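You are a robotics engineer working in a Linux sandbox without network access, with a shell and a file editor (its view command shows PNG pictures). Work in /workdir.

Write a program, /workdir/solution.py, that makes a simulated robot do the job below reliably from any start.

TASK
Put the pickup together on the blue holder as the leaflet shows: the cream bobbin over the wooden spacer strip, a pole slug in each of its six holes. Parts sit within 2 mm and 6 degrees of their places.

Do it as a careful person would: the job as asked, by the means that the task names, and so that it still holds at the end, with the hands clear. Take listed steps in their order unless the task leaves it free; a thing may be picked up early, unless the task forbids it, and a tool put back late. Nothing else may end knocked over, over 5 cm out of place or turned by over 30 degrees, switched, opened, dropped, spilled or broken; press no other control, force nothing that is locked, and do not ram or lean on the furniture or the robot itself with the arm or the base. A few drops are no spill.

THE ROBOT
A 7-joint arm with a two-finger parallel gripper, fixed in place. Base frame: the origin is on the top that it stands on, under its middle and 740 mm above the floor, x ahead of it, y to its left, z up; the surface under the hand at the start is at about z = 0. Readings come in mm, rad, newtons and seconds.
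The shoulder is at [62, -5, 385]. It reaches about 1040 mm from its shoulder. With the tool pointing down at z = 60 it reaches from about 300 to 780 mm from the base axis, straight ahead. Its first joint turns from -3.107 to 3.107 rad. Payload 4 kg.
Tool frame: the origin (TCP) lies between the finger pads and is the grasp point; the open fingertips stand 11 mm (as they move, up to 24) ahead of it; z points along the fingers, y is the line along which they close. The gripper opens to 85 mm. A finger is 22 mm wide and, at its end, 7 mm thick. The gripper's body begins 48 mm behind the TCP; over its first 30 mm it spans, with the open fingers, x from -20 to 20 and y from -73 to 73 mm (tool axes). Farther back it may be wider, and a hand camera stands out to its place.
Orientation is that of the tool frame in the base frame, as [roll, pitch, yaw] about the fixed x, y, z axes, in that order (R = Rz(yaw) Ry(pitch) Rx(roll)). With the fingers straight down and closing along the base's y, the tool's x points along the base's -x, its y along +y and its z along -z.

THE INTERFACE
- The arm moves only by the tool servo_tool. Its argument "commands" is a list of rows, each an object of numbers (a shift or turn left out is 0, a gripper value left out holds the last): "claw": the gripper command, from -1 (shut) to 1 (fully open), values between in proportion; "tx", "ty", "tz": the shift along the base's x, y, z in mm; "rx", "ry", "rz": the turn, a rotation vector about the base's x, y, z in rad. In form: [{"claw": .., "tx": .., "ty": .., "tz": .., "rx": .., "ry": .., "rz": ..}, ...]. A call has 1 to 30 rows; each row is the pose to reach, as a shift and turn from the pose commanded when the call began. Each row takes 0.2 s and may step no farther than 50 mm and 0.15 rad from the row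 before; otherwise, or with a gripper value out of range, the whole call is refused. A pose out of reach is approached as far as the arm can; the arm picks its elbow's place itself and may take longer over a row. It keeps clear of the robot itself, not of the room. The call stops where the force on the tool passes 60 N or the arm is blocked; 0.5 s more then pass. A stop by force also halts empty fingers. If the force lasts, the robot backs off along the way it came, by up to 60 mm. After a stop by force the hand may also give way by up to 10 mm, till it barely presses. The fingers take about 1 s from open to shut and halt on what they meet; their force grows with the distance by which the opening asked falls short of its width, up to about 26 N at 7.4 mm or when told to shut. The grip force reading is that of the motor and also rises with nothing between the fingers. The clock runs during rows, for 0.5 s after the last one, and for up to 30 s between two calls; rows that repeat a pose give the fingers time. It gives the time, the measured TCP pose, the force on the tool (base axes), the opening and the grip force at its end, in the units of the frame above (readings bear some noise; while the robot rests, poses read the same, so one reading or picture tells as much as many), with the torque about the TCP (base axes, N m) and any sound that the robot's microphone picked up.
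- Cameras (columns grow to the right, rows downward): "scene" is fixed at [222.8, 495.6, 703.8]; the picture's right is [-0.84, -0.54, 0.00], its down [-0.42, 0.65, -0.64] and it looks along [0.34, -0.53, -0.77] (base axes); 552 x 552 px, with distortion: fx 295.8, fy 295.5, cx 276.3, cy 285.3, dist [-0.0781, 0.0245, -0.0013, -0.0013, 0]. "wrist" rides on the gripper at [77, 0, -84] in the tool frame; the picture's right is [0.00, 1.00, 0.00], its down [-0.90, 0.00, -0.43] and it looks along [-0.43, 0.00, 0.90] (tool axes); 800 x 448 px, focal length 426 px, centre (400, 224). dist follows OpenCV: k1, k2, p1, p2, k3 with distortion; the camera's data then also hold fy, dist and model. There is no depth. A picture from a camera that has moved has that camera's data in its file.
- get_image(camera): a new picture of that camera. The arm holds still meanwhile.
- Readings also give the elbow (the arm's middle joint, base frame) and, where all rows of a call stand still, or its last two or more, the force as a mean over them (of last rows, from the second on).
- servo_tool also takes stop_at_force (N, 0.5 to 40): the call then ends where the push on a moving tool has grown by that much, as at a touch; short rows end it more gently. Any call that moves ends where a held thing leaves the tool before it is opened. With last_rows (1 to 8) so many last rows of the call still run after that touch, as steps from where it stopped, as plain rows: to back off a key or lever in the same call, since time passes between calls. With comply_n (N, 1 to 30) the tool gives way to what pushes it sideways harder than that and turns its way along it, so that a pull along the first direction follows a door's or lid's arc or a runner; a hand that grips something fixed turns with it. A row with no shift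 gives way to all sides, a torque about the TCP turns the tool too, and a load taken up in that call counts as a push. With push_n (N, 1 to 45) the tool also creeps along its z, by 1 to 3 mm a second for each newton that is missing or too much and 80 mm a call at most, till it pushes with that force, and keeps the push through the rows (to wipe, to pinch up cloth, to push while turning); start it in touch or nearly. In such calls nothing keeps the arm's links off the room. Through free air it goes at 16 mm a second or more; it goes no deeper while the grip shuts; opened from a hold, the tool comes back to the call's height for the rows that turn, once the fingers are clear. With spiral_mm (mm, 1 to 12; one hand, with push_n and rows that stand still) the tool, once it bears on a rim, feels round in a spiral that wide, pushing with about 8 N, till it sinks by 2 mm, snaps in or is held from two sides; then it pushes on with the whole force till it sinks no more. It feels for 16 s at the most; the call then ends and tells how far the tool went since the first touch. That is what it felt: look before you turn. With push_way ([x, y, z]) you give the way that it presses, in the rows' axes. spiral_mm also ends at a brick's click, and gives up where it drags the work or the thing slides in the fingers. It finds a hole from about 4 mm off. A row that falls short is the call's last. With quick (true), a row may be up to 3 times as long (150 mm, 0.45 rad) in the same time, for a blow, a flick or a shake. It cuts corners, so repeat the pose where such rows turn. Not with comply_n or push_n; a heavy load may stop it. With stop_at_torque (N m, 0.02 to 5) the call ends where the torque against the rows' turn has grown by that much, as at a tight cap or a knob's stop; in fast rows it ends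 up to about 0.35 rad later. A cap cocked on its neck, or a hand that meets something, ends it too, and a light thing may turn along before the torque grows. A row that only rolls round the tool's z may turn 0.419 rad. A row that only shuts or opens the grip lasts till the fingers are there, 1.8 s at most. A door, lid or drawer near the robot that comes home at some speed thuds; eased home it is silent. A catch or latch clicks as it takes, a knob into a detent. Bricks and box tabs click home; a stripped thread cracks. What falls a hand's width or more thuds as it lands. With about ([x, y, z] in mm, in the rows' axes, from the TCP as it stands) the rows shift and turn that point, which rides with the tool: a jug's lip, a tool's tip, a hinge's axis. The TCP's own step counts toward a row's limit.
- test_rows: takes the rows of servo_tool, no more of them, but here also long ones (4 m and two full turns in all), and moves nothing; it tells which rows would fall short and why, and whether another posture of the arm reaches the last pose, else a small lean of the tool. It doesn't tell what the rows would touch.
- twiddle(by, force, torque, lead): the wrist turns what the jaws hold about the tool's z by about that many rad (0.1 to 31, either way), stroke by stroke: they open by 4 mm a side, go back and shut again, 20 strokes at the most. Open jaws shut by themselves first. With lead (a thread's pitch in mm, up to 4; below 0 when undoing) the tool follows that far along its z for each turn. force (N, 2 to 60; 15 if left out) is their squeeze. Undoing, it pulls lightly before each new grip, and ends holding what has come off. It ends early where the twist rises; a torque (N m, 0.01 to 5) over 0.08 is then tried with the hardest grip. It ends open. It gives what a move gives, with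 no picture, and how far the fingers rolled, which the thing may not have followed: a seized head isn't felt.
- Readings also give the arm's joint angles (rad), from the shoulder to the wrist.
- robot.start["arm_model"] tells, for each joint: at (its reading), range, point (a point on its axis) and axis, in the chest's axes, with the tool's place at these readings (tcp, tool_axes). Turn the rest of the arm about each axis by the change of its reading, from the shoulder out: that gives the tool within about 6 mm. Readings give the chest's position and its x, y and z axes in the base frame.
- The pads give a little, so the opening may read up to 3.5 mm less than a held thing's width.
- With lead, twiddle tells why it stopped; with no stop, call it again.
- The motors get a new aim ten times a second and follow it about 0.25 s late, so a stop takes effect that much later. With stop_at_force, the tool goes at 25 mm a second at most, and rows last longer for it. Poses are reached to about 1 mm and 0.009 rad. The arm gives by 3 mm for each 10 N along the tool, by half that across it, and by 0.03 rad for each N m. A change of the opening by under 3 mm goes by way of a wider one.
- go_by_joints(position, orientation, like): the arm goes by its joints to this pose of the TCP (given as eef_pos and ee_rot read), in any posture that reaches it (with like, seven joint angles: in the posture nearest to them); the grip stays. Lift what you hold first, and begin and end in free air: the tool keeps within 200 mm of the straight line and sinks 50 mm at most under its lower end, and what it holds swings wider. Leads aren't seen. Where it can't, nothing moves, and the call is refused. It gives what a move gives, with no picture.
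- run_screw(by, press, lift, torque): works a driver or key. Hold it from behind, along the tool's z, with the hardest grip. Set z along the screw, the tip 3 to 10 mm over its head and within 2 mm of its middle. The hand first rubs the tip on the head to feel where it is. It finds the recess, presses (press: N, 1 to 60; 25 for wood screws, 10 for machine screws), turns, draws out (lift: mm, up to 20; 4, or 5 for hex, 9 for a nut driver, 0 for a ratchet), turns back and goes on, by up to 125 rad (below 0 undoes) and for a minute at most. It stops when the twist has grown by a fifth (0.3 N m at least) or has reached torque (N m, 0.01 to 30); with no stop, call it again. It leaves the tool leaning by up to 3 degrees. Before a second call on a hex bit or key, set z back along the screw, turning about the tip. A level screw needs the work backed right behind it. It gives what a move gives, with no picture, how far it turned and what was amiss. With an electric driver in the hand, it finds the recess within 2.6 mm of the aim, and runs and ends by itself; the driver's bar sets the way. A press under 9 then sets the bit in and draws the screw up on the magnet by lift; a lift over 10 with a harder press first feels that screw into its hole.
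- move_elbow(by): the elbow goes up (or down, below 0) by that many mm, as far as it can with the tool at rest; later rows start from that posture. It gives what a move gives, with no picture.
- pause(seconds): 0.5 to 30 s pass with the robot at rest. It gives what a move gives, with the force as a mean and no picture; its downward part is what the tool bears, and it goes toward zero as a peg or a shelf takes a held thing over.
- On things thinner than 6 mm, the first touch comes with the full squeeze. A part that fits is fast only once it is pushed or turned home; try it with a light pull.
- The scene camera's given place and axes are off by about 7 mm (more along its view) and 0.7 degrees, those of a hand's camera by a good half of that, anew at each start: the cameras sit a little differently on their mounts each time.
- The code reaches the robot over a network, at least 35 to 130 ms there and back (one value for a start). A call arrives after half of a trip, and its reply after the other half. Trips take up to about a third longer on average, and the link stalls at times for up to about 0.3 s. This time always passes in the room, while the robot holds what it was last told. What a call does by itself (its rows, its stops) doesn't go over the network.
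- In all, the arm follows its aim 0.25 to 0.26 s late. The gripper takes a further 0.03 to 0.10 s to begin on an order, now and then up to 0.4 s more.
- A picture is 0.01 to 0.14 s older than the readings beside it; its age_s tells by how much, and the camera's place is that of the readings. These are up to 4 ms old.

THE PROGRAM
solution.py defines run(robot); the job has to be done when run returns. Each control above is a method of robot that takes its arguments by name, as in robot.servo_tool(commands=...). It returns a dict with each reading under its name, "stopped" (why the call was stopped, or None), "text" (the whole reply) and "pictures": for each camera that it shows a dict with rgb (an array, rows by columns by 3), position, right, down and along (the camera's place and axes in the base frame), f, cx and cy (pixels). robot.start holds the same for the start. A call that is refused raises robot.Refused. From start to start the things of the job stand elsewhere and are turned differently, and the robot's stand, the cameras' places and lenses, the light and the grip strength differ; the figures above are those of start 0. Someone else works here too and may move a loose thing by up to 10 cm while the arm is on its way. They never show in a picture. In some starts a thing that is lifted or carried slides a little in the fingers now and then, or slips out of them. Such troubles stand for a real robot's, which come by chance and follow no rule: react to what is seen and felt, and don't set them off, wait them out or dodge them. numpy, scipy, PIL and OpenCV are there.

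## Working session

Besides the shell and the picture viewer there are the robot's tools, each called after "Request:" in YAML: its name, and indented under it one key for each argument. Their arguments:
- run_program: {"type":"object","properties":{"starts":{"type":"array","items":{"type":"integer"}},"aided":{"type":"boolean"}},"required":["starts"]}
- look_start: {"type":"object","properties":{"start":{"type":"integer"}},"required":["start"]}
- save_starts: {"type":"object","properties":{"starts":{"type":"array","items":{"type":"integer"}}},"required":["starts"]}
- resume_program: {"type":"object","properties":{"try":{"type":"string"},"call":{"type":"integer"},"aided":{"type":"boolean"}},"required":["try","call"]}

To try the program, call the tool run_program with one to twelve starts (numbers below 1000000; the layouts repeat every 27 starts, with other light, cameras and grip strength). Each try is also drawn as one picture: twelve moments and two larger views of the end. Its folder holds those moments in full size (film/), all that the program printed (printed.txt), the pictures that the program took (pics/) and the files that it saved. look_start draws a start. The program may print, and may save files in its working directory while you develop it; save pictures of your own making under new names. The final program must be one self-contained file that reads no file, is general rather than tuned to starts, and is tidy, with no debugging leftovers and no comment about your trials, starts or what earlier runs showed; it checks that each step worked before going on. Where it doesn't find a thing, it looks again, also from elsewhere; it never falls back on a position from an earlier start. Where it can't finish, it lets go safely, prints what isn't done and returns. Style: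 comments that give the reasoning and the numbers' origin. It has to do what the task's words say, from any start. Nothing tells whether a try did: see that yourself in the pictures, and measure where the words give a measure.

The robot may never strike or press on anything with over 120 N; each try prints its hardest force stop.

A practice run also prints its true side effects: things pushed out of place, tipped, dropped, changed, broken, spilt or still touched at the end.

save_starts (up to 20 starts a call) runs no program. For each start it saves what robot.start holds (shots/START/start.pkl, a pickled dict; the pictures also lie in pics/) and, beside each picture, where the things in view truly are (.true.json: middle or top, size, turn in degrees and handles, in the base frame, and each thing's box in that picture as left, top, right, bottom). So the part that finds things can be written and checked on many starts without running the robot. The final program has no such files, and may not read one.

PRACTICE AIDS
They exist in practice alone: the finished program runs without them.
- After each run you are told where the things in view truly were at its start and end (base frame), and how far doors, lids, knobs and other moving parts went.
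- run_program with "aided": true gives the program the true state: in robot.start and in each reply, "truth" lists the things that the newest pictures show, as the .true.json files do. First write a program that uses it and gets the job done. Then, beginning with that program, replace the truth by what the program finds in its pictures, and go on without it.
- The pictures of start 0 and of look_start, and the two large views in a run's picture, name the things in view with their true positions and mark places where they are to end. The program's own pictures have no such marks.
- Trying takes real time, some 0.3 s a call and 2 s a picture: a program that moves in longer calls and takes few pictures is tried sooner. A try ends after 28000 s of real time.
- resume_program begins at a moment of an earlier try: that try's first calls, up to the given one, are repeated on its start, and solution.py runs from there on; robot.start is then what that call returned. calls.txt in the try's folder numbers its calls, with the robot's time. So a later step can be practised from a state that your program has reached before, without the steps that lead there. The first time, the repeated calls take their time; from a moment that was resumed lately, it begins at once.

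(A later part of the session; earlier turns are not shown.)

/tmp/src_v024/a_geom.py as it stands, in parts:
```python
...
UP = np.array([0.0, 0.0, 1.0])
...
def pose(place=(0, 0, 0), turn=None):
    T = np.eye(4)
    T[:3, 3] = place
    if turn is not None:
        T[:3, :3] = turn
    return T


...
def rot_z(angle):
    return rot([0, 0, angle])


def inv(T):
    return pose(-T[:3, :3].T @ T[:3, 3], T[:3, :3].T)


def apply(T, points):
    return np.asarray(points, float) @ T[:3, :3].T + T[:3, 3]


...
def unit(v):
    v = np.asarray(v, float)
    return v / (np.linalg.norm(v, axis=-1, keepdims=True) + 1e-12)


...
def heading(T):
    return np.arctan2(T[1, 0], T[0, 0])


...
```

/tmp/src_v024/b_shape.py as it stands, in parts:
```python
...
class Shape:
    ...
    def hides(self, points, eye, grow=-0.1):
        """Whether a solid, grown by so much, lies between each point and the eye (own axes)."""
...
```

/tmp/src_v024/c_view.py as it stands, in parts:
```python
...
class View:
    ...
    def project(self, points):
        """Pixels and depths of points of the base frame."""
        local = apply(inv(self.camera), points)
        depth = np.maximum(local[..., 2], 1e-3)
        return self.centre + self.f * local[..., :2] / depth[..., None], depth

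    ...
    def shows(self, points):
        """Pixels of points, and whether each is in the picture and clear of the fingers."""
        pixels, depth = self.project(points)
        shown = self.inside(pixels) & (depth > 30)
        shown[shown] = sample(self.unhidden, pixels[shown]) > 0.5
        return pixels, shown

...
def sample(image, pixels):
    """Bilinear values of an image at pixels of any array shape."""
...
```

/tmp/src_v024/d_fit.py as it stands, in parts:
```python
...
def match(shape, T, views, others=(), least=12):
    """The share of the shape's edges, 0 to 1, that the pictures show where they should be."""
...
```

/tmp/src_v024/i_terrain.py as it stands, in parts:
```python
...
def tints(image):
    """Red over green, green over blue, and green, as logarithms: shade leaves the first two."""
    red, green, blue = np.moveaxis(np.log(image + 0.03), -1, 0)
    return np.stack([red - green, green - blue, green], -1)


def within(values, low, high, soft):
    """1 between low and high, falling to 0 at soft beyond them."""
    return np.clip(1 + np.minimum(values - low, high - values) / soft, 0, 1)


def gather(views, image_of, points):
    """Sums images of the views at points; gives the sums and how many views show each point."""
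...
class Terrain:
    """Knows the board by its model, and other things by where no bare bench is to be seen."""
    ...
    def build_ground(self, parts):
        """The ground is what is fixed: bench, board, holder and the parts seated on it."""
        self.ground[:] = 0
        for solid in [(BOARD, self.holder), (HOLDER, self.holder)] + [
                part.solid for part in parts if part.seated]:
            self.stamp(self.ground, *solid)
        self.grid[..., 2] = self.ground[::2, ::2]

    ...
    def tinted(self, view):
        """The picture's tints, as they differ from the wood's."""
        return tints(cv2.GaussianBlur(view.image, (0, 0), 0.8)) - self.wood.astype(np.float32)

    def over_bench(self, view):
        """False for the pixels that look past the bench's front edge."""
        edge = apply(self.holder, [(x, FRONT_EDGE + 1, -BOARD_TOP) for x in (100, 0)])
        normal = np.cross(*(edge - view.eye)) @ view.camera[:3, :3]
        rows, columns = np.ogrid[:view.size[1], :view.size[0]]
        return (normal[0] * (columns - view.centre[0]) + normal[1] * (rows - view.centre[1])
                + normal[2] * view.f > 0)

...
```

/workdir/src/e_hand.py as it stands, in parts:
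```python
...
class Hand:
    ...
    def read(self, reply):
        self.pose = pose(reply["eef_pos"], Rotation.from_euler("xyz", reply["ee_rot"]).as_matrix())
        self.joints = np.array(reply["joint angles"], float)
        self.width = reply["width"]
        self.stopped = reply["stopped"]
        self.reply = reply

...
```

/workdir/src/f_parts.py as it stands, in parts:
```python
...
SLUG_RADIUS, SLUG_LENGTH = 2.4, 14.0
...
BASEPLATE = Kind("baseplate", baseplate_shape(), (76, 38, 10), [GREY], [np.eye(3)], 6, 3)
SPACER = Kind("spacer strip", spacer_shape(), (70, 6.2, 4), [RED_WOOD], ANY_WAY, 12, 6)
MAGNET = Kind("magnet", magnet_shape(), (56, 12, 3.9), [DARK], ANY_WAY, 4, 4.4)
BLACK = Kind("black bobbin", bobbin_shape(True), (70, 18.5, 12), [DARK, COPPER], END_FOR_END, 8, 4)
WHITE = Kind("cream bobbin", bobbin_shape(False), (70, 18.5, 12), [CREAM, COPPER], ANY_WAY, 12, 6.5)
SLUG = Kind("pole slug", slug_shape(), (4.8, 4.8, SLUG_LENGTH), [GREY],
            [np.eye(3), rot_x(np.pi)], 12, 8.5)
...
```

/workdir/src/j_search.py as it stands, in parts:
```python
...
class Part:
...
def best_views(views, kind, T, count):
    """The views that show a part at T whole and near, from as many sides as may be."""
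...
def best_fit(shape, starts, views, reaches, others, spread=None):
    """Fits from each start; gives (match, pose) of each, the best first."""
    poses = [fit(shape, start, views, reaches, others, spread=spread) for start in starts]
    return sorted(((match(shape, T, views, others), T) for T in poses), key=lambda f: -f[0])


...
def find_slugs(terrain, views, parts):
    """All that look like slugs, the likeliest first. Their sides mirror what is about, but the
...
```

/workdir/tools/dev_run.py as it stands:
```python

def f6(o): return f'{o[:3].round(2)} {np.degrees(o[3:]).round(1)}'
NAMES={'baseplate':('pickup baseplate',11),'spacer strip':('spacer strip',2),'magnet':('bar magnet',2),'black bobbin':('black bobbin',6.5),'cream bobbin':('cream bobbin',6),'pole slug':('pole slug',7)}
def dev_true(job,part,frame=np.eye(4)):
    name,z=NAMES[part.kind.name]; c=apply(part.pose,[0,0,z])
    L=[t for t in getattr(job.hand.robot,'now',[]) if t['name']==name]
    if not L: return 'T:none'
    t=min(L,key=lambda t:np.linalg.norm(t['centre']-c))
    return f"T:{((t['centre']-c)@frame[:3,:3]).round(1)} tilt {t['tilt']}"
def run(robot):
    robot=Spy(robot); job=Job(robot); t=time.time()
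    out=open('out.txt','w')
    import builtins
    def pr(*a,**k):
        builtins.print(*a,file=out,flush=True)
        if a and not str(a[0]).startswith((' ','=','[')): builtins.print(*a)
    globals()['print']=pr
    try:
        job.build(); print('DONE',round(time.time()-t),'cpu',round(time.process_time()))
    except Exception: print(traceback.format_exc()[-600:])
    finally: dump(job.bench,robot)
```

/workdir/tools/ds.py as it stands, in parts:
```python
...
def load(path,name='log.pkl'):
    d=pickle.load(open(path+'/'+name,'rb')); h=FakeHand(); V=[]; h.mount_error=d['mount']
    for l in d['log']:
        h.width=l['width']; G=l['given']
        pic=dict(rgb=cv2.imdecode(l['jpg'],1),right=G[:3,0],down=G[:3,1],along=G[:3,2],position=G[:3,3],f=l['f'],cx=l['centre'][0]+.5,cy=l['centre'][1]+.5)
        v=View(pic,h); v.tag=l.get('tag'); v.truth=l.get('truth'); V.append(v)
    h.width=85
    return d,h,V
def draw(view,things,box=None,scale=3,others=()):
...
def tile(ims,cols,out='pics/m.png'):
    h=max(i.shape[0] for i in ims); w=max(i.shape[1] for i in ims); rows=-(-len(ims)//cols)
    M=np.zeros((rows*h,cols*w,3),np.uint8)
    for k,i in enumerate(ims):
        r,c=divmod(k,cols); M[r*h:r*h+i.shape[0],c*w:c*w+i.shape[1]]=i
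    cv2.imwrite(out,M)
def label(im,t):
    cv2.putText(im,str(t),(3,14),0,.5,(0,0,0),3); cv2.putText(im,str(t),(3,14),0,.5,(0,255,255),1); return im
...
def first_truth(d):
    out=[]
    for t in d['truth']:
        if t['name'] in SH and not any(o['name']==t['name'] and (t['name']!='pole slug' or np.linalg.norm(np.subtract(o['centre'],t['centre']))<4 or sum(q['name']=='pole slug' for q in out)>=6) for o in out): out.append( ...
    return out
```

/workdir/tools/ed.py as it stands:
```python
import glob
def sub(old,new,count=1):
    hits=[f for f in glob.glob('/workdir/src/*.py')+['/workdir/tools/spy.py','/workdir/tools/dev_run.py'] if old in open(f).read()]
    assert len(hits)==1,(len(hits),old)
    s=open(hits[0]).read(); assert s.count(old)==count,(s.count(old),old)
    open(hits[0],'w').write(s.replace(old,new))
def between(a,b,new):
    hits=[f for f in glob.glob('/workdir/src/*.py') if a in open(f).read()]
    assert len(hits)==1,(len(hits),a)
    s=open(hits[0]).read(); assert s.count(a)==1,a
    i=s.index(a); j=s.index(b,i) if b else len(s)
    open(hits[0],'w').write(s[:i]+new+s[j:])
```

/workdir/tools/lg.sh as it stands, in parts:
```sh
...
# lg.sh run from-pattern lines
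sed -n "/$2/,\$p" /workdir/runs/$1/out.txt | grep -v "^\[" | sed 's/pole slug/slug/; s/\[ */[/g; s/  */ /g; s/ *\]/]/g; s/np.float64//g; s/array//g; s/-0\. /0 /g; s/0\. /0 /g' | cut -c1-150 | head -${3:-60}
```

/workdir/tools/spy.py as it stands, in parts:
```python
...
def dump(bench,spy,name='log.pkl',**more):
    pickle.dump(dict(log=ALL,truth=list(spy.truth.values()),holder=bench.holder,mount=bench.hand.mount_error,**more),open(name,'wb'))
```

```bash
cd /workdir; ls runs | tail -30; cat runs/025_start7/out.txt | grep -v "^\[" | sed 's/pole slug/slug/; s/\[ */[/g; s/  */ /g; s/ *\]/]/g; s/np.float64//g; s/array//g; s/-0\. /0 /g; s/0\. /0 /g' | cut -c1-150 | tail -130; cat tools/see.py
```

```text
015_start3
016_start30
016_start57
017_start30
018_start30
019_start30
020_start30
021_start0
021_start22
021_start23
021_start5
022_start0
022_start30
023_start0
024_start0
024_start1
024_start12
024_start2
024_start21
024_start30
025_start0
025_start10
025_start11
025_start21
025_start23
025_start26
025_start4
025_start6
025_start7
026_start7
 base 0.53 [-0.69 0.37 -0.02] [0 0 0.3]
 refit slug 0.47>0.58 moved [1. -0.4 -1.] lean 0.0 T:[0.5 0.2 0.6] tilt 0
 miss [-0.34 0.04 -0.97] [0 0 0.]
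== slug call 564 t 645
 refit slug 0.38>0.00 moved [-0.8 0 -0.] lean 90.0 T:[-277. -112.9 42.6] tilt 0
 search 1 [(([758., 400., 2.]), (0.27))]
 refit slug 0.27>0.00 moved [0.1 0 0.] lean 90.0 T:none
 search 1 [(([756., 391., 2.]), (0.26))]
 refit slug 0.26>0.00 moved [0 0 -0.] lean 90.0 T:none
 search 1 []
 search 18 [(([481., 349., 15.]), (0.41))]
 base 0.52 [-0.03 -0.65 -0.] [0 0 0.]
 refit slug 0.41>0.27 moved [0.6 1.2 -0.1] lean 0.0 T:[-0.6 -0.7 0.9] tilt 0
 search 18 [(([756., 321., 4.]), (0.33))]
 refit slug 0.33>0.32 moved [1.5 -0.5 1.2] lean 90.0 T:none
 search 18 [(([580., 159., 3.]), (0.31))]
 refit slug 0.31>0.27 moved [0.3 0.4 0.5] lean 90.0 T:none
 search 28 [(([433., 383., 32.]), (0.46))]
 base 0.61 [0.17 0.79 0.] [0 0 0.2]
 refit slug 0.46>0.33 moved [0.9 0.2 8.2] lean 0.0 T:[22. 1.4 5.2] tilt 0
 search 28 [(([433., 392., 33.]), (0.36))]
 base 0.43 [0.2 0.41 0.01] [0 0 -0.3]
 refit slug 0.36>0.24 moved [0.2 0.2 2.7] lean 0.0 T:[23. -7.4 9.4] tilt 0
 search 28 [(([761., 500., 2.]), (0.3))]
 refit slug 0.30>0.00 moved [-0.2 0 -0.] lean 90.0 T:[-285.6 -113.8 42.6] tilt 0
slug: it wasn't found
== slug call 684 t 804
 search 6 [(([379., 465., 12.]), (0.49))]
 refit slug 0.49>0.55 moved [0.5 0.5 -0.5] lean 90.0 T:none
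 drag [0 18. 0.] True
== slug call 709 t 852
 refit slug 0.55>0.02 moved [0.8 0.4 -0.6] lean 90.0 T:none
 search 6 [(([532., 372., 11.]), (0.77))]
 refit slug 0.77>0.11 moved [0 3.5 0.4] lean 90.0 T:[-35.7 14.1 34.2] tilt 0
 search 6 [(([532., 385., 11.]), (0.74))]
 refit slug 0.74>0.08 moved [0 1.3 0.] lean 90.0 T:[-35.9 0.8 34.2] tilt 0
 search 6 [(([532., 397., 11.]), (0.74))]
 refit slug 0.74>0.04 moved [0 0 0.2] lean 90.0 T:none
 search 17 [(([422., 422., 23.]), (0.46))]
 refit slug 0.46>0.36 moved [-0.7 -0.5 -0.5] lean 90.0 T:none
 plan cost 10.50 goal 8 w 13.3 open 22.3 tip [-0.9 7. 6.9] lift 0.0 lean 0
 sighted 0.19 [0 0 0.] tool off [-0.22 0.75 -8.99]
slug: it isn't under the fingers
== slug call 792 t 959
 refit slug 0.36>0.36 moved [1. -0.1 0.7] lean 90.0 T:[34.1 -36.7 21.9] tilt 0
 drag [-6.9 16.6 0.] True
== slug call 804 t 980
 refit slug 0.36>0.07 moved [-0.1 -1.2 0.9] lean 90.0 T:[38.7 -48.9 21.8] tilt 0
 search 6 [(([524., 372., 22.]), (0.58))]
 refit slug 0.58>0.29 moved [1.5 0.3 -0.3] lean 90.0 T:[-28.7 14.7 24.4] tilt 0
 search 6 [(([524., 364., 10.]), (0.51))]
 refit slug 0.51>0.25 moved [-1.3 0.5 2.2] lean 90.0 T:[-42.8 -17.7 4.2] tilt 0
 search 6 [(([277., 399., 12.]), (0.51))]
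 refit slug 0.51>0.50 moved [0.4 -0.2 -0.4] lean 90.0 T:none
 drag [-18. 0 0.] True
== slug call 849 t 1043
 refit slug 0.50>0.20 moved [0.9 0.5 0.5] lean 90.0 T:none
 search 6 [(([531., 422., 11.]), (0.79))]
 refit slug 0.79>0.03 moved [-0.2 -0.2 1.6] lean 90.0 T:[-37. -35.3 34.] tilt 0
 search 6 [(([483., 348., 16.]), (0.57))]
 base 0.63 [-0.3 -1.02 -0.] [0 0 0.]
 refit slug 0.57>0.21 moved [-0.9 0.9 -0.5] lean 0.0 T:[-0.6 -0.1 0.9] tilt 0
 search 6 [(([378., 466., 12.]), (0.5))]
 refit slug 0.50>0.60 moved [0.9 0.4 0.2] lean 90.0 T:[77.4 -81.3 34.1] tilt 0
 drag [0 18. 0.] True
== slug call 894 t 1109
 refit slug 0.60>0.11 moved [1.8 0.6 -0.8] lean 90.0 T:none
 search 6 [(([277., 461., 12.]), (0.52))]
 refit slug 0.52>0.63 moved [1.4 0.1 -0.2] lean 90.0 T:none
 drag [-18. 0 0.] True
== slug call 926 t 1150
 refit slug 0.63>0.12 moved [-0.4 0.1 -0.4] lean 90.0 T:none
 search 6 [(([507., 360., 11.]), (0.73))]
 refit slug 0.73>0.11 moved [-0.1 0.2 0.4] lean 90.0 T:[-26.6 -11.4 5.2] tilt 0
 search 6 [(([318., 220., 3.]), (0.5))]
 refit slug 0.50>0.33 moved [1. -1.3 0.5] lean 90.0 T:none
 search 6 [(([451., 372., 31.]), (0.45))]
 base 0.73 [-0.34 -0.01 0.01] [0 0 0.]
 refit slug 0.45>0.13 moved [-0.1 1.7 -0.6] lean 0.0 T:[4.9 11.5 14.3] tilt 0
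 search 18 [(([761., 488., 1.]), (0.34))]
 refit slug 0.34>0.00 moved [-1.1 0 -0.] lean 90.0 T:none
 search 18 [(([759., 384., 2.]), (0.31))]
 refit slug 0.31>0.00 moved [-0.4 0 -0.] lean 90.0 T:none
 search 18 [(([375., 140., 2.]), (0.35))]
 refit slug 0.35>0.16 moved [-0.8 0.5 -0.2] lean 90.0 T:none
 search 28 [(([761., 318., 3.]), (0.39))]
 refit slug 0.39>0.00 moved [0.4 0 -0.] lean 90.0 T:[-265.9 67.7 42.6] tilt 0
 search 28 [(([764., 502., 1.]), (0.37))]
 refit slug 0.37>0.00 moved [-1.1 0 -0.] lean 90.0 T:[-268.9 -116.3 42.6] tilt 0
 search 28 [(([761., 498., 2.]), (0.38))]
 refit slug 0.38>0.00 moved [-0.5 0 -0.] lean 90.0 T:[-265.5 -112. 42.6] tilt 0
slug: it wasn't found
== slug call 1064 t 1313
 search 6 [(([446., 362., 11.]), (0.74))]
 base 0.58 [0.08 0.52 0.01] [0 0 -0.]
 refit slug 0.74>0.31 moved [1.8 0.1 -0.5] lean 90.0 T:[35.7 -13.3 7.] tilt 0
 search 6 [(([451., 377., 31.]), (0.84))]
 base 0.68 [0.14 -0.05 -0.] [0 0 0.1]
 refit slug 0.84>0.45 moved [-0.4 0.2 11.8] lean 0.0 T:[5.3 7.3 1.8] tilt 0
 miss [-5.4 7.08 -2.18] [0 0 -0.]
 drag [0 -18. 0.] True
== slug call 1093 t 1376
 base 0.14 [0.24 -0.17 -0.] [0 0 -0.1]
slug: the cream bobbin isn't seen where it was
== slug call 1101 t 1383
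 base 0.13 [0.92 -1.03 0.] [0 0 -0.5]
slug: the cream bobbin isn't seen where it was
== slug call 1107 t 1388
 base 0.16 [0.2 -0.43 0.] [0 0 -0.2]
slug: the cream bobbin isn't seen where it was
== slug call 1113 t 1392
 base 0.17 [0.08 -0.44 0.] [0 0 -0.3]
slug: the cream bobbin isn't seen where it was
== slug call 1119 t 1398
 base 0.16 [0.18 -0.48 -0.] [0 0 -0.4]
slug: the cream bobbin isn't seen where it was
Traceback (most recent call last):
 File "solution.py", line 2152, in run
 job.build(); print('DONE',round(time.time()-t),'cpu',round(time.process_time()))
 ~~~~~~~~~^^
 File "solution.py", line 2195, in build
 _build(job)
 ~~~~~~^^^^^
 File "solution.py", line 2107, in build
 self.fit_in(SLUG, cream, pose([x, 0, 0]))
 ~~~~~~~~~~~^^^^^^^^^^^^^^^^^^^^^^^^^^^^^^
 File "solution.py", line 2066, in fit_in
 raise Setback(f"the {kind.name} couldn't be put in")
<run_path>.Setback: the slug couldn't be put in

# see.py run tag tag ... [w h scale]: crops round the fingertips (closed) or the holder/whole (open)
exec(open('/workdir/tools/ds.py').read())
def near(V,tag): return min(V,key=lambda v:abs(v.tag-tag))
def show(run,tags,box=(260,200),scale=1,at=None,cols=4,things=lambda v:[]):
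    d,h,V=load('runs/'+run); ims=[]
    for t in tags:
        v=near(V,t); p=apply(v.tool,[0,0,30]) if at is None else (apply(d['holder'],[0,0,35]) if isinstance(at,str) else np.array(at,float))
        ims.append(label(draw(v,things(v),(v.project(p)[0],box),scale),f'{run[-2:]} {v.tag}'))
    return ims
```

```bash
cd /workdir; grep -v "^\[" runs/025_start7/out.txt | sed 's/pole slug/slug/; s/\[ */[/g; s/  */ /g; s/ *\]/]/g; s/np.float64//g; s/array//g; s/-0\. /0 /g; s/0\. /0 /g' | cut -c1-150 | grep -n "slug" | head -50; cat > /tmp/a.py <<'E'
exec(open('/workdir/tools/see.py').read())
d,h,V=load('runs/025_start7')
print(d['holder'][:3,3], np.degrees(heading(d['holder'])))
p=np.array([481,349,15.])
C=[v for v in V if v.shows(p[None])[1][0] and np.linalg.norm(v.eye-p)<215]
print([v.tag for v in C])
C=[v for v in C if v.tag>590][:6]
tile([label(draw(v,[],(v.project(p)[0],(110,100)),3),v.tag) for v in C],3)
E
python3 /tmp/a.py
```

```text
139:== slug call 359 t 440
140: refit slug 0.58>0.53 moved [0.1 -0.2 -0.6] lean 0.0 T:[-0.2 0.2 0.9] tilt 0
151:== slug call 388 t 471
153: refit slug 0.53>0.57 moved [1.1 -0.3 -1.8] lean 0.0 T:[-0.8 0.9 1.3] tilt 0
156:== slug call 400 t 488
158: refit slug 0.57>0.55 moved [-0.2 -0.1 0.6] lean 0.0 T:[-0.2 0.5 0.7] tilt 0
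160:== slug call 407 t 493
161: refit slug 0.48>0.44 moved [-0.3 -0.4 2.8] lean 0.0 T:[0 0 -1.4] tilt 0
164:slug: it isn't under the fingers
165:== slug call 418 t 511
166: refit slug 0.44>0.43 moved [0.4 0.3 -1.7] lean 0.0 T:[-0.4 -0.3 0.3] tilt 0
177:== slug call 449 t 541
179: refit slug 0.43>0.54 moved [0.5 -0.5 -0.8] lean 0.0 T:[-1.1 0.6 0.4] tilt 0
181:== slug call 456 t 547
182: refit slug 0.48>0.43 moved [0.2 0.5 -1.2] lean 0.0 T:[-0.1 -0.2 0.9] tilt 0
193:== slug call 485 t 574
195: refit slug 0.43>0.63 moved [0 0.2 -1.3] lean 0.0 T:[-0.3 0.1 0.8] tilt 0
197:== slug call 492 t 580
198: refit slug 0.46>0.50 moved [0 0.2 -0.5] lean 0.0 T:[-0.2 0.3 0.9] tilt 0
209:== slug call 521 t 606
211: refit slug 0.50>0.58 moved [0.8 -1. -0.8] lean 0.0 T:[-0.1 0.4 0.4] tilt 0
213:== slug call 528 t 612
214: refit slug 0.46>0.47 moved [-0.5 -0.4 -0.9] lean 0.0 T:[0.6 0.7 0.9] tilt 0
225:== slug call 557 t 639
227: refit slug 0.47>0.58 moved [1. -0.4 -1.] lean 0.0 T:[0.5 0.2 0.6] tilt 0
229:== slug call 564 t 645
230: refit slug 0.38>0.00 moved [-0.8 0 -0.] lean 90.0 T:[-277. -112.9 42.6] tilt 0
232: refit slug 0.27>0.00 moved [0.1 0 0.] lean 90.0 T:none
234: refit slug 0.26>0.00 moved [0 0 -0.] lean 90.0 T:none
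238: refit slug 0.41>0.27 moved [0.6 1.2 -0.1] lean 0.0 T:[-0.6 -0.7 0.9] tilt 0
240: refit slug 0.33>0.32 moved [1.5 -0.5 1.2] lean 90.0 T:none
242: refit slug 0.31>0.27 moved [0.3 0.4 0.5] lean 90.0 T:none
245: refit slug 0.46>0.33 moved [0.9 0.2 8.2] lean 0.0 T:[22. 1.4 5.2] tilt 0
248: refit slug 0.36>0.24 moved [0.2 0.2 2.7] lean 0.0 T:[23. -7.4 9.4] tilt 0
250: refit slug 0.30>0.00 moved [-0.2 0 -0.] lean 90.0 T:[-285.6 -113.8 42.6] tilt 0
251:slug: it wasn't found
252:== slug call 684 t 804
254: refit slug 0.49>0.55 moved [0.5 0.5 -0.5] lean 90.0 T:none
256:== slug call 709 t 852
257: refit slug 0.55>0.02 moved [0.8 0.4 -0.6] lean 90.0 T:none
259: refit slug 0.77>0.11 moved [0 3.5 0.4] lean 90.0 T:[-35.7 14.1 34.2] tilt 0
261: refit slug 0.74>0.08 moved [0 1.3 0.] lean 90.0 T:[-35.9 0.8 34.2] tilt 0
263: refit slug 0.74>0.04 moved [0 0 0.2] lean 90.0 T:none
265: refit slug 0.46>0.36 moved [-0.7 -0.5 -0.5] lean 90.0 T:none
268:slug: it isn't under the fingers
269:== slug call 792 t 959
270: refit slug 0.36>0.36 moved [1. -0.1 0.7] lean 90.0 T:[34.1 -36.7 21.9] tilt 0
272:== slug call 804 t 980
273: refit slug 0.36>0.07 moved [-0.1 -1.2 0.9] lean 90.0 T:[38.7 -48.9 21.8] tilt 0
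275: refit slug 0.58>0.29 moved [1.5 0.3 -0.3] lean 90.0 T:[-28.7 14.7 24.4] tilt 0
[470.24 394.84   8.37] 179.95459122864457
[6, 12, 14, 18, 59, 61, 67, 69, 72, 76, 78, 80, 82, 85, 91, 93, 95, 115, 117, 119, 121, 124, 130, 132, 134, 156, 173, 191, 193, 195, 197, 199, 201, 203, 205, 207, 209, 211, 213, 215, 217, 219, 221, 223, 225, 239, 241, 243, 246, 248, 251, 257, 259, 261, 269, 271, 273, 281, 283, 305, 307, 309, 311, 314, 321, 323, 341, 343, 345, 347, 350, 355, 357, 359, 368, 370, 377, 379, 381, 383, 386, 393, 395, 403, 405, 438, 440, 442, 444, 447, 452, 454, 456, 458, 460, 462, 465, 467, 470, 474, 476, 478, 480, 483, 488, 490, 492, 494, 496, 498, 510, 512, 514, 516, 519, 524, 526, 528, 546, 548, 550, 552, 555, 560, 562, 564, 604, 606, 608, 674, 735, 737, 743, 797, 799, 810, 812, 826, 828, 830, 832, 834, 836, 877, 879, 881, 948, 950, 952, 960, 962, 964, 1078, 1080, 1084, 1086, 1097, 1099, 1101, 1103, 1105, 1107, 1109, 1111, 1113, 1115, 1117, 1119, 1121, 1123, 1125]
```

View /workdir/pics/m.png

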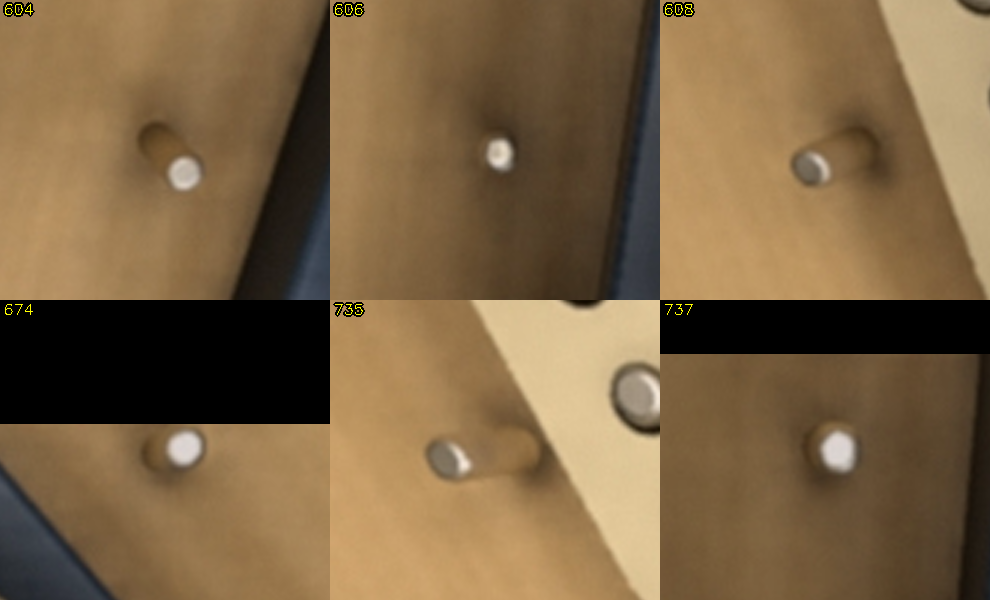

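```bash
cd /workdir; cat > /tmp/a.py <<'E'
exec(open('/workdir/tools/see.py').read())
ims=[]
for run in ('025_start21','025_start23','025_start26','025_start4','024_start12'):
    d,h,V=load('runs/'+run)
    L=[t for t in first_truth(d) if t['name']=='pole slug']
    print(run,[(np.round(t['centre']).astype(int).tolist(),t['tilt']) for t in L])
    for t in [t for t in L if t['tilt']>45][:1]:
        p=np.array(t['centre'],float)
        C=[v for v in V if v.shows(p[None])[1][0] and v.width>80 and any(np.linalg.norm(q['centre']-p)<2 for q in v.truth)]
        far=[v for v in C if 225<np.linalg.norm(v.eye-p)<330][:3]; close=[v for v in C if np.linalg.norm(v.eye-p)<215][-3:]
        ims+=[label(draw(v,[],(v.project(p)[0],(56,56)),3),f'{run[-2:]} {v.tag}') for v in (far+close+C)[:6]]
tile(ims,6)
print(L[0])
E
python3 /tmp/a.py
```

```text
025_start21 [([684, -29, 16], 0), ([483, 125, 2], 90), ([497, 196, 7], 0), ([536, -79, 16], 0), ([395, -39, 7], 0), ([387, 36, 7], 0)]
025_start23 [([702, 35, 7], 0), ([681, 23, 7], 0), ([632, 74, 2], 90), ([702, -278, 7], 0), ([654, 43, 7], 0), ([704, -35, 16], 0)]
025_start26 [([552, 168, 7], 0), ([603, -162, 16], 0), ([813, -90, 7], 0), ([770, -73, 2], 90), ([416, 27, 16], 0), ([445, -30, 2], 90)]
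025_start4 [([327, 326, 7], 0), ([619, 97, 7], 0), ([332, 90, 2], 90), ([577, 26, 16], 0), ([506, 162, 16], 0), ([475, 247, 7], 0)]
024_start12 [([352, 479, 16], 0), ([452, 500, 2], 90), ([314, 345, 16], 0), ([460, 295, 7], 0), ([420, 509, 7], 0), ([701, 508, 7], 0)]
{'name': 'pole slug', 'centre': [352.0, 479.0, 16.0], 'size': [5.0, 5.0, 14.0], 'yaw': 91.0, 'tilt': 0, 'foot_top_z': [9.0, 23.0]}
```

View /workdir/pics/m.png

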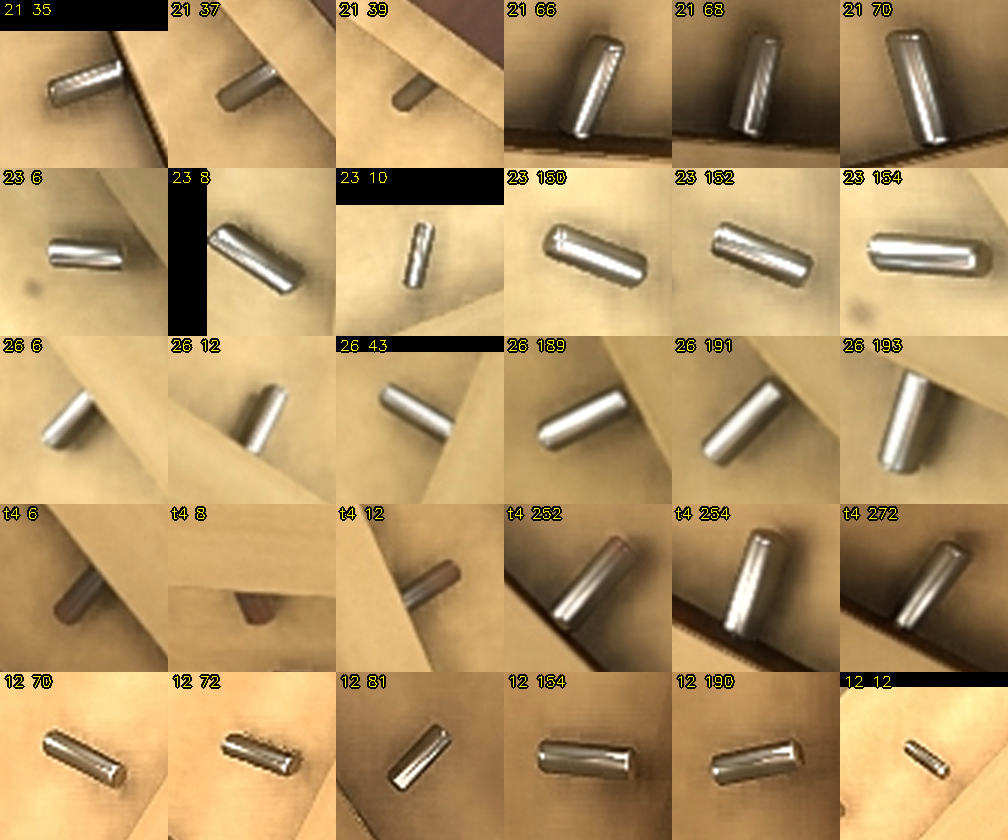

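```bash
cd /workdir; cat > /tmp/a.py <<'E'
import re,glob,collections,numpy as np
R=collections.defaultdict(list)
for f in sorted(glob.glob('runs/02[45]_*/out.txt')):
    for l in open(f):
        m=re.match(r'  refit (.*?) ([\d.]+)>([\d.]+) moved.*lean ([\d.]+) T:(none|\[(.*?)\])',l)
        if m:
            ok=m[5]!='none' and np.linalg.norm([float(x) for x in m[6].split()])<5
            R[(m[1],ok)].append(float(m[3]))
for k in sorted(R): print(k,len(R[k]),np.percentile(R[k],[0,5,25,50,75,95,100]).round(2))
E
python3 /tmp/a.py; ls -la runs/02[45]_*/log.pkl | awk '{print $5/1e6, $9}'; grep -h "refit magnet" runs/02[45]_*/out.txt | cut -c1-120 | sed 's/  */ /g' | awk '{print $3,$(NF-6),$(NF-5),$(NF-4),$(NF-3),$(NF-2),$(NF)}' | head -70 | column -c 200
```

```text
('baseplate', np.False_) 5 [0.   0.05 0.25 0.27 0.28 0.3  0.3 ]
('baseplate', np.True_) 31 [0.35 0.46 0.55 0.61 0.66 0.68 0.69]
('black bobbin', np.False_) 2 [0.   0.   0.02 0.04 0.05 0.07 0.07]
('black bobbin', np.True_) 21 [0.26 0.41 0.55 0.62 0.67 0.7  0.75]
('cream bobbin', np.True_) 16 [0.47 0.48 0.58 0.71 0.76 0.79 0.8 ]
('magnet', np.False_) 21 [0.01 0.22 0.34 0.42 0.53 0.62 0.62]
('magnet', np.True_) 62 [0.51 0.58 0.65 0.74 0.78 0.84 0.86]
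('pole slug', np.False_) 56 [0.   0.   0.04 0.18 0.33 0.56 0.73]
('pole slug', np.True_) 201 [0.21 0.39 0.48 0.59 0.67 0.72 0.75]
('spacer strip', np.True_) 22 [0.52 0.53 0.63 0.67 0.74 0.79 0.81]
35.7685 runs/024_start0/log.pkl
64.3126 runs/024_start1/log.pkl
48.3339 runs/024_start12/log.pkl
63.7842 runs/024_start2/log.pkl
66.0396 runs/024_start21/log.pkl
43.6935 runs/024_start30/log.pkl
31.6565 runs/025_start0/log.pkl
23.3498 runs/025_start10/log.pkl
25.8798 runs/025_start11/log.pkl
36.4993 runs/025_start21/log.pkl
12.8007 runs/025_start23/log.pkl
14.4166 runs/025_start26/log.pkl
20.1428 runs/025_start4/log.pkl
28.1282 runs/025_start6/log.pkl
67.4106 runs/025_start7/log.pklbash: column: command not found
```

```bash
cd /workdir; cp -r src /tmp/src_v026; cat > /tmp/e.py <<'E'
import sys; sys.path.insert(0,'/workdir/tools')
from ed import *
between('def coloured(terrain, kind, view):','def best_views(','''def suits(kind, tinted):
    """For each tint, from 0 to 1, how well it suits the kind."""
    return np.max([np.prod([within(tinted[..., k], *ranges[k], soft)
                            for k, soft in enumerate((0.03, 0.04, 0.15))], 0)
                   for ranges in kind.tints], 0)


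def coloured(terrain, kind, view):
    return suits(kind, terrain.tinted(view)) * terrain.over_bench(view)


def colour_at(terrain, kind, view, points, others):
    """How well the picture's colour at points suits the kind; nan where they aren't to be seen."""
    flat = points.reshape(-1, 3)
    pixels, shown = view.shows(flat)
    for shape, place in others:
        shown[shown] = ~shape.hides(apply(inv(place), flat[shown]), apply(inv(place), view.eye))
    votes = suits(kind, tints(sample(view.image, pixels)) - terrain.wood)
    return np.where(shown, votes, np.nan).reshape(points.shape[:-1])


def mean_seen(votes, least, axis=None):
    """The mean of the votes that aren't nan; with fewer than least, the rest count as 0."""
    return np.nansum(votes, axis) / np.maximum(np.isfinite(votes).sum(axis), least)


''')
between('def fit_slug(terrain, starts, views, others):','def find_slugs(','''def slug_likeness(terrain, T, views, others):
    """A slug's sides mirror the ground, but the top of a standing one is a grey spot, and along
    a lying one runs a grey streak. Unlike other things' edges, these end on all four sides."""
    standing = abs(T[2, 2]) > 0.7
    middle, inner, outer = apply(T, SLUG.middle), [], []
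    spread = np.array([-1, 0, 1])[:, None]
    for view in views:
        sight = unit(middle - view.eye)
        across = unit(np.cross(sight, T[:3, 0 if standing else 2]))
        if standing:
            along, spot = np.cross(across, sight), middle + (SLUG_LENGTH / 2 + 0.2) * UP
            points = spot + spread[:, None] * T[:3, 0] + spread * T[:3, 1]
            inner.append(colour_at(terrain, SLUG, view, points, others).ravel())
        else:
            along, spot = T[:3, 2], middle - SLUG_RADIUS * sight
            points = spot + 4 * spread[:, None] * along + np.linspace(-1.6, 1.6, 5)[:, None] * across
            inner.append(np.fmax.reduce(colour_at(terrain, SLUG, view, points, others), 1))
        end, long = (5, 2) if standing else (10.5, 4)
        points = ([spot + s * 5 * across + long * spread * along for s in (1, -1)]
                  + [spot + s * end * along + spread * across for s in (1, -1)])
        outer.append(colour_at(terrain, SLUG, view, np.array(points), others))
    if not views:
        return 0.0
    return mean_seen(inner, 2 * len(inner[0])), mean_seen(np.hstack(outer), 3, 1)


def fit_slug(terrain, starts, views, others):
    """A slug either stands or lies on something level; only the mailer's 2 mm aren't known."""
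    standing = abs(starts[0][2, 2]) > 0.7
    spread = [5, 5, 1, 0.002, 0.002, 0.002] if standing else [1, 5, 5, 0.5, 0.002, 0.002]
    _, T = best_fit(SLUG.shape, starts, views, (5, 4, 3, 2), others, spread)[0]
    score, T = best_fit(SLUG.shape, [T], views, (2, 1.5, 1.5), others, spread)[0]
    # The screws and holes of other things look much alike, but have no bare ground round them.
    ring = apply(T, SLUG.middle) + [rot_z(angle) @ [10, 0, 0] for angle in np.arange(12) * 0.52]
    ring[:, 2] = terrain.read(terrain.ground, ring)
    bare, seen = gather(views, terrain.bare, ring)
    bare = np.where(ring[:, 2] > terrain.holder[2, 3] + 1, 1, bare / np.maximum(seen, 2))
    p = Part(SLUG, T, score * min(1, 0.3 + 1.5 * bare.mean()))
    p.f = (score, match(SLUG.shape, T, views, others, 60), bare.mean(), *np.hstack(slug_likeness(terrain, T, views, others) if views else np.zeros(5)))
    return p


''')
E
python3 /tmp/e.py
cat > /tmp/cand.py <<'E'
exec(open('/workdir/tools/see.py').read())
def groups(V):
    G=[];cur=[]
    for v in V:
        if v.width>80 and (not cur or v.tag-cur[-1].tag<=4): cur.append(v)
        else:
            if cur: G.append(cur)
            cur=[v] if v.width>80 else []
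    return G+[cur]
KN={'pickup baseplate':BASEPLATE,'spacer strip':SPACER,'bar magnet':MAGNET,'black bobbin':BLACK,'cream bobbin':WHITE}
ZO={'pickup baseplate':11,'spacer strip':2,'bar magnet':2,'black bobbin':6.5,'cream bobbin':6}
def parts_from(truth,H):
    P={}
    for t in truth:
        if t['name'] in KN and t['tilt']<3:
            p=Part(KN[t['name']],pose(np.array(t['centre'])-ZO[t['name']]*UP,rot_z(np.radians(t['yaw']))),1); p.seated=np.linalg.norm(p.middle[:2]-H[:2,3])<15 and p.middle[2]>25; P[t['name']]=p
    return list(P.values())
if __name__=='__main__':
  rows=[]
  for run in sys.argv[2:]:
    d,h,V=load('runs/'+run); H=d['holder']
    n=next(k for k,v in enumerate(V) if k>12 and (v.width<80 or k>=26))
    S=[v for v in V[:26] if v.width>80][:25]
    T=Terrain(H,S)
    sets=[S]+[V[k:k+6] for k in range(30,len(V)-6,max(12,len(V)//14)) if sum(v.width>80 for v in V[k:k+6])>=3]
    for gi,G in enumerate(sets):
        G=[v for v in G if v.width>80]
        truth=[t for v in G for t in v.truth]
        parts=parts_from([t for v in V if v.tag<=G[-1].tag for t in v.truth],H); T.build_ground(parts)
        C=[]; _f=fit_slug
        def spy(*a):
            p=_f(*a); p.n=len(a[2]); C.append(p); return p
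        fit_slug=spy; find_slugs(T,G,parts); fit_slug=_f
        for p in C:
            ds=[(np.linalg.norm(t['centre']-p.middle),t['tilt']) for t in truth if t['name']=='pole slug']+[(99,0)]
            dd,tilt=min(ds)
            rows.append((run,gi,G[0].tag,p.lies,dd,tilt,p.score,p.n,*p.f,*p.middle))
        for v in G:
            for k in ('image','unhidden'): v.__dict__.pop(k,None)
            v.bare=None
    print(run,len(rows),flush=True)
  pickle.dump(rows,open(sys.argv[1],'wb'))
E
(timeout 560 python3 /tmp/cand.py /tmp/c1.pkl 025_start7 025_start21 025_start23 025_start4 024_start12 &  timeout 560 python3 /tmp/cand.py /tmp/c2.pkl 025_start0 025_start26 025_start6 025_start10 024_start2 024_start1; wait)
```

```text
025_start0 215
025_start26 575
025_start7 631
025_start6 1055
025_start21 1281
025_start10 1585
025_start23 1557
024_start2 2103
025_start4 2037
024_start1 2703
024_start12 2747
```

```bash
cd /workdir; cat > /tmp/a.py <<'E'
import pickle,numpy as np
np.set_printoptions(precision=2,suppress=True,linewidth=200)
R=pickle.load(open('/tmp/c1.pkl','rb'))+pickle.load(open('/tmp/c2.pkl','rb'))
A=np.array([r[1:] for r in R],float); names=[r[0] for r in R]
gi,tag,lies,dd,tilt,old,n,m12,m60,bare,inn=A[:,:11].T; out=A[:,11:15]
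true=(dd<2.6)&((tilt>45)==(lies>0)); false=(dd>9)
blob=inn-out.max(1)
import itertools
S={'old':old,'m60':m60,'blob':blob,'blob*sq':blob.clip(0)*np.sqrt(m60),'blob*m':blob.clip(0)*m60,'b*m*bare':blob.clip(0)*np.sqrt(m60)*np.minimum(1,.3+1.5*bare),'mean':(inn-out.mean(1)).clip(0)*np.sqrt(m60),'prod':inn*(1-out.max(1))*np.sqrt(m60)}
for L in (0,1):
  for sv in (0,1):
    sel=(lies==L)&((gi==0)==sv)&(n>=2)
    print('lying' if L else 'standing','survey' if sv else 'later',(true&sel).sum(),(false&sel).sum())
    for k,s in S.items():
        print('  ',k.ljust(9),'true',np.percentile(s[true&sel],[0,3,10,50]),'false',np.sort(s[false&sel])[[-100,-30,-10,-3,-1]])
s=S['blob*sq']
for L in (0,1):
    print('worst false',L)
    for i in np.argsort(-s*false*(lies==L))[:10]: print(names[i],A[i,[1,3,5,6,8,9,10,11,12,13,14]],A[i,15:].round())
    print('worst true')
    for i in np.argsort(s+9*~(true&(lies==L)&(n>=2)))[:8]: print(names[i],A[i,[1,3,5,6,8,9,10,11,12,13,14]],A[i,15:].round())
E
python3 /tmp/a.py | sed 's/  */ /g'
```

```text
standing later 135 1814
 old true [0.04 0.32 0.42 0.58] false [0.31 0.42 0.55 0.61 0.67]
 m60 true [0.04 0.29 0.41 0.57] false [0.32 0.37 0.45 0.51 0.52]
 blob true [0. 0.17 0.35 0.75] false [0.43 0.62 0.7 0.78 0.97]
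 blob*sq true [0. 0.15 0.29 0.55] false [0.18 0.27 0.35 0.39 0.44]
 blob*m true [0. 0.13 0.22 0.41] false [0.09 0.13 0.18 0.21 0.25]
 b*m*bare true [0. 0.15 0.29 0.55] false [0.17 0.26 0.33 0.38 0.44]
 mean true [0. 0.15 0.29 0.55] false [0.29 0.36 0.41 0.47 0.54]
 prod true [0. 0.15 0.29 0.55] false [0.22 0.29 0.35 0.39 0.44]
standing survey 57 264
 old true [0.38 0.45 0.48 0.57] false [0.26 0.34 0.38 0.42 0.45]
 m60 true [0.38 0.45 0.48 0.57] false [0.27 0.37 0.43 0.45 0.46]
 blob true [0.24 0.45 0.53 0.79] false [0.22 0.42 0.57 0.65 0.76]
 blob*sq true [0.18 0.34 0.42 0.58] false [0.11 0.22 0.29 0.37 0.38]
 blob*m true [0.13 0.26 0.32 0.44] false [0.05 0.12 0.16 0.19 0.21]
 b*m*bare true [0.18 0.34 0.42 0.58] false [0.09 0.2 0.29 0.37 0.37]
 mean true [0.33 0.37 0.45 0.58] false [0.24 0.32 0.39 0.42 0.43]
 prod true [0.24 0.35 0.44 0.58] false [0.15 0.25 0.31 0.38 0.39]
lying later 23 2197
 old true [0.28 0.31 0.38 0.51] false [0.58 0.74 0.83 0.89 0.93]
 m60 true [0.28 0.3 0.34 0.51] false [0.43 0.52 0.6 0.65 0.82]
 blob true [0.33 0.55 0.81 1. ] false [0.53 0.83 1. 1. 1. ]
 blob*sq true [0.19 0.38 0.53 0.68] false [0.29 0.46 0.6 0.69 0.75]
 blob*m true [0.11 0.22 0.32 0.48] false [0.16 0.28 0.39 0.47 0.57]
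 b*m*bare true [0.19 0.38 0.53 0.68] false [0.27 0.45 0.6 0.69 0.75]
 mean true [0.19 0.38 0.53 0.68] false [0.44 0.54 0.64 0.7 0.75]
 prod true [0.19 0.38 0.53 0.68] false [0.31 0.47 0.6 0.69 0.75]
lying survey 2 320
 old true [0.52 0.52 0.52 0.55] false [0.3 0.39 0.45 0.48 0.56]
 m60 true [0.52 0.52 0.52 0.55] false [0.32 0.41 0.48 0.56 0.57]
 blob true [0.86 0.87 0.88 0.93] false [0.07 0.37 0.8 1. 1. ]
 blob*sq true [0.65 0.66 0.66 0.69] false [0.03 0.21 0.44 0.61 0.64]
 blob*m true [0.49 0.5 0.5 0.51] false [0.01 0.12 0.25 0.38 0.41]
 b*m*bare true [0.65 0.66 0.66 0.69] false [0.03 0.21 0.44 0.61 0.64]
 mean true [0.65 0.66 0.66 0.69] false [0.28 0.41 0.55 0.62 0.64]
 prod true [0.65 0.66 0.66 0.69] false [0.07 0.24 0.44 0.61 0.64]
worst false 0
025_start4 [132. 99. 0.24 3. 0.32 0.29 1. 0.22 0. 0. 0. ] [ 422. -123. 5.]
025_start21 [191. 99. 0.26 5. 0.26 0.65 0.93 0. 0.07 0. 0. ] [ 543. -203. 6.]
025_start21 [191. 99. 0.25 4. 0.25 0.66 0.94 0.17 0.1 0. 0.01] [ 573. -256. 5.]
025_start21 [ 2. 99. 0.24 5. 0.25 0.44 0.9 0.13 0.13 0.07 0.07] [ 565. -265. 5.]
025_start21 [383. 99. 0.31 3. 0.32 0.58 0.67 0. 0. 0. 0. ] [ 557. -272. 6.]
025_start21 [383. 99. 0.29 5. 0.29 0.7 0.94 0.09 0.25 0. 0. ] [ 573. -256. 5.]
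025_start21 [ 2. 99. 0.3 5. 0.33 0.51 0.93 0.2 0.28 0.21 0.07] [ 566. -251. 4.]
025_start0 [ 2. 30.19 0.32 5. 0.32 0.53 0.87 0.2 0.22 0. 0.11] [ 558. -257. 6.]
025_start21 [383. 99. 0.24 2. 0.24 0.57 0.75 0. 0. 0. 0. ] [ 552. -278. 6.]
025_start4 [132. 99. 0.2 3. 0.32 0.21 0.98 0.19 0. 0.02 0.33] [ 415. -130. 6.]
worst true
025_start4 [190. 0.37 0.51 2. 0.48 0.62 0. 0. 0. 0. 0. ] [506. 162. 16.]
024_start2 [1004. 2.14 0.7 2. 0.7 0.83 0.01 0. 0. 0. 0. ] [201. 313. 7.]
025_start23 [92. 1.8 0.04 2. 0.04 0.49 0.08 0. 0. 0. 0. ] [679. 24. 7.]
025_start23 [140. 0.28 0.32 2. 0.2 0.46 0.06 0. 0. 0. 0. ] [681. 23. 7.]
025_start10 [222. 0.66 0.65 2. 0.73 1. 0.17 0. 0. 0. 0. ] [663. 252. 7.]
025_start21 [122. 0.95 0.73 2. 0.73 0.97 0.19 0. 0. 0. 0. ] [387. 35. 7.]
024_start2 [2. 0.31 0.51 5. 0.52 0.98 0.85 0. 0.61 0.34 0.12] [409. 523. 7.]
025_start10 [293. 1.43 0.42 2. 0.48 0.68 0.28 0. 0. 0. 0. ] [386. 260. 6.]
worst false 1
024_start1 [223. 28.28 0.54 4. 0.57 0.72 1. 0. 0. 0. 0. ] [434. 360. 12.]
024_start1 [223. 13.27 0.57 4. 0.51 0.69 1. 0. 0. 0. 0. ] [458. 360. 12.]
024_start1 [223. 41.79 0.59 3. 0.47 0.7 1. 0. 0. 0. 0. ] [499. 359. 12.]
024_start1 [223. 32.98 0.6 3. 0.47 0.7 1. 0. 0. 0. 0. ] [489. 359. 12.]
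024_start1 [223. 21.53 0.59 3. 0.47 0.69 1. 0. 0. 0. 0. ] [476. 359. 12.]
025_start21 [383. 99. 0.44 3. 0.44 0.86 1. 0. 0. 0. 0. ] [ 356. -108. 2.]
025_start10 [317. 83.9 0.43 2. 0.43 0.66 1. 0. 0. 0. 0. ] [378. 177. 3.]
024_start2 [1004. 99. 0.41 2. 0.41 0.97 1. 0. 0. 0. 0. ] [326. 173. 1.]
025_start0 [ 2. 99. 0.41 5. 0.41 0.88 1. 0. 0. 0. 0. ] [ 356. -108. 3.]
024_start12 [478. 99. 0.4 4. 0.4 0.88 1. 0. 0. 0.01 0.02] [326. 173. 1.]
worst true
025_start4 [172. 1.38 0.5 2. 0.32 0.54 0.33 0. 0. 0. 0. ] [332. 90. 3.]
025_start21 [427. 1.95 0.62 4. 0.51 0.83 0.67 0. 0. 0. 0. ] [ 580. -101. 10.]
025_start26 [94. 2.59 0.28 4. 0.28 0.99 1. 0. 0. 0. 0. ] [771. -72. 4.]
025_start4 [132. 2.15 0.38 5. 0.38 0.84 0.87 0. 0. 0. 0. ] [333. 88. 2.]
025_start21 [468. 2.44 0.48 4. 0.48 1. 0.81 0. 0. 0. 0. ] [ 581. -100. 11.]
025_start4 [132. 1.76 0.32 5. 0.32 0.96 1. 0. 0. 0. 0. ] [334. 91. 2.]
025_start21 [383. 2.33 0.51 5. 0.51 1. 0.84 0. 0. 0. 0. ] [ 581. -100. 11.]
024_start2 [1004. 0.9 0.4 4. 0.4 0.82 1. 0. 0. 0. 0. ] [521. 360. 11.]
```

```bash
cd /workdir; cat > /tmp/a.py <<'E'
exec(open('/workdir/tools/see.py').read())
ims=[]
for run,tag,p in [('024_start1',223,(458,360,12)),('025_start21',383,(356,-108,2)),('025_start10',317,(378,177,3)),('024_start2',1004,(326,173,1)),('025_start4',132,(422,-123,19)),('025_start21',191,(573,-256,20)),('025_start4',190,(506,162,23)),('024_start2',1004,(201,313,14)),('025_start23',140,(681,23,14)),('024_start2',2,(409,523,14))]:
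    d,h,V=load('runs/'+run); p=np.array(p,float); k=[v.tag for v in V].index(tag)
    C=[v for v in V[k:k+(6 if tag>2 else 25)] if v.width>80 and v.shows(p[None])[1][0]]
    C=sorted(C,key=lambda v:np.linalg.norm(v.eye-p))
    ims+=[label(draw(v,[],(v.project(p)[0],(80,56)),3),f'{run[-2:]} {v.tag}') for v in (C+C)[:2]]
tile(ims,4)
E
python3 /tmp/a.py
```

```text
(no output)
```

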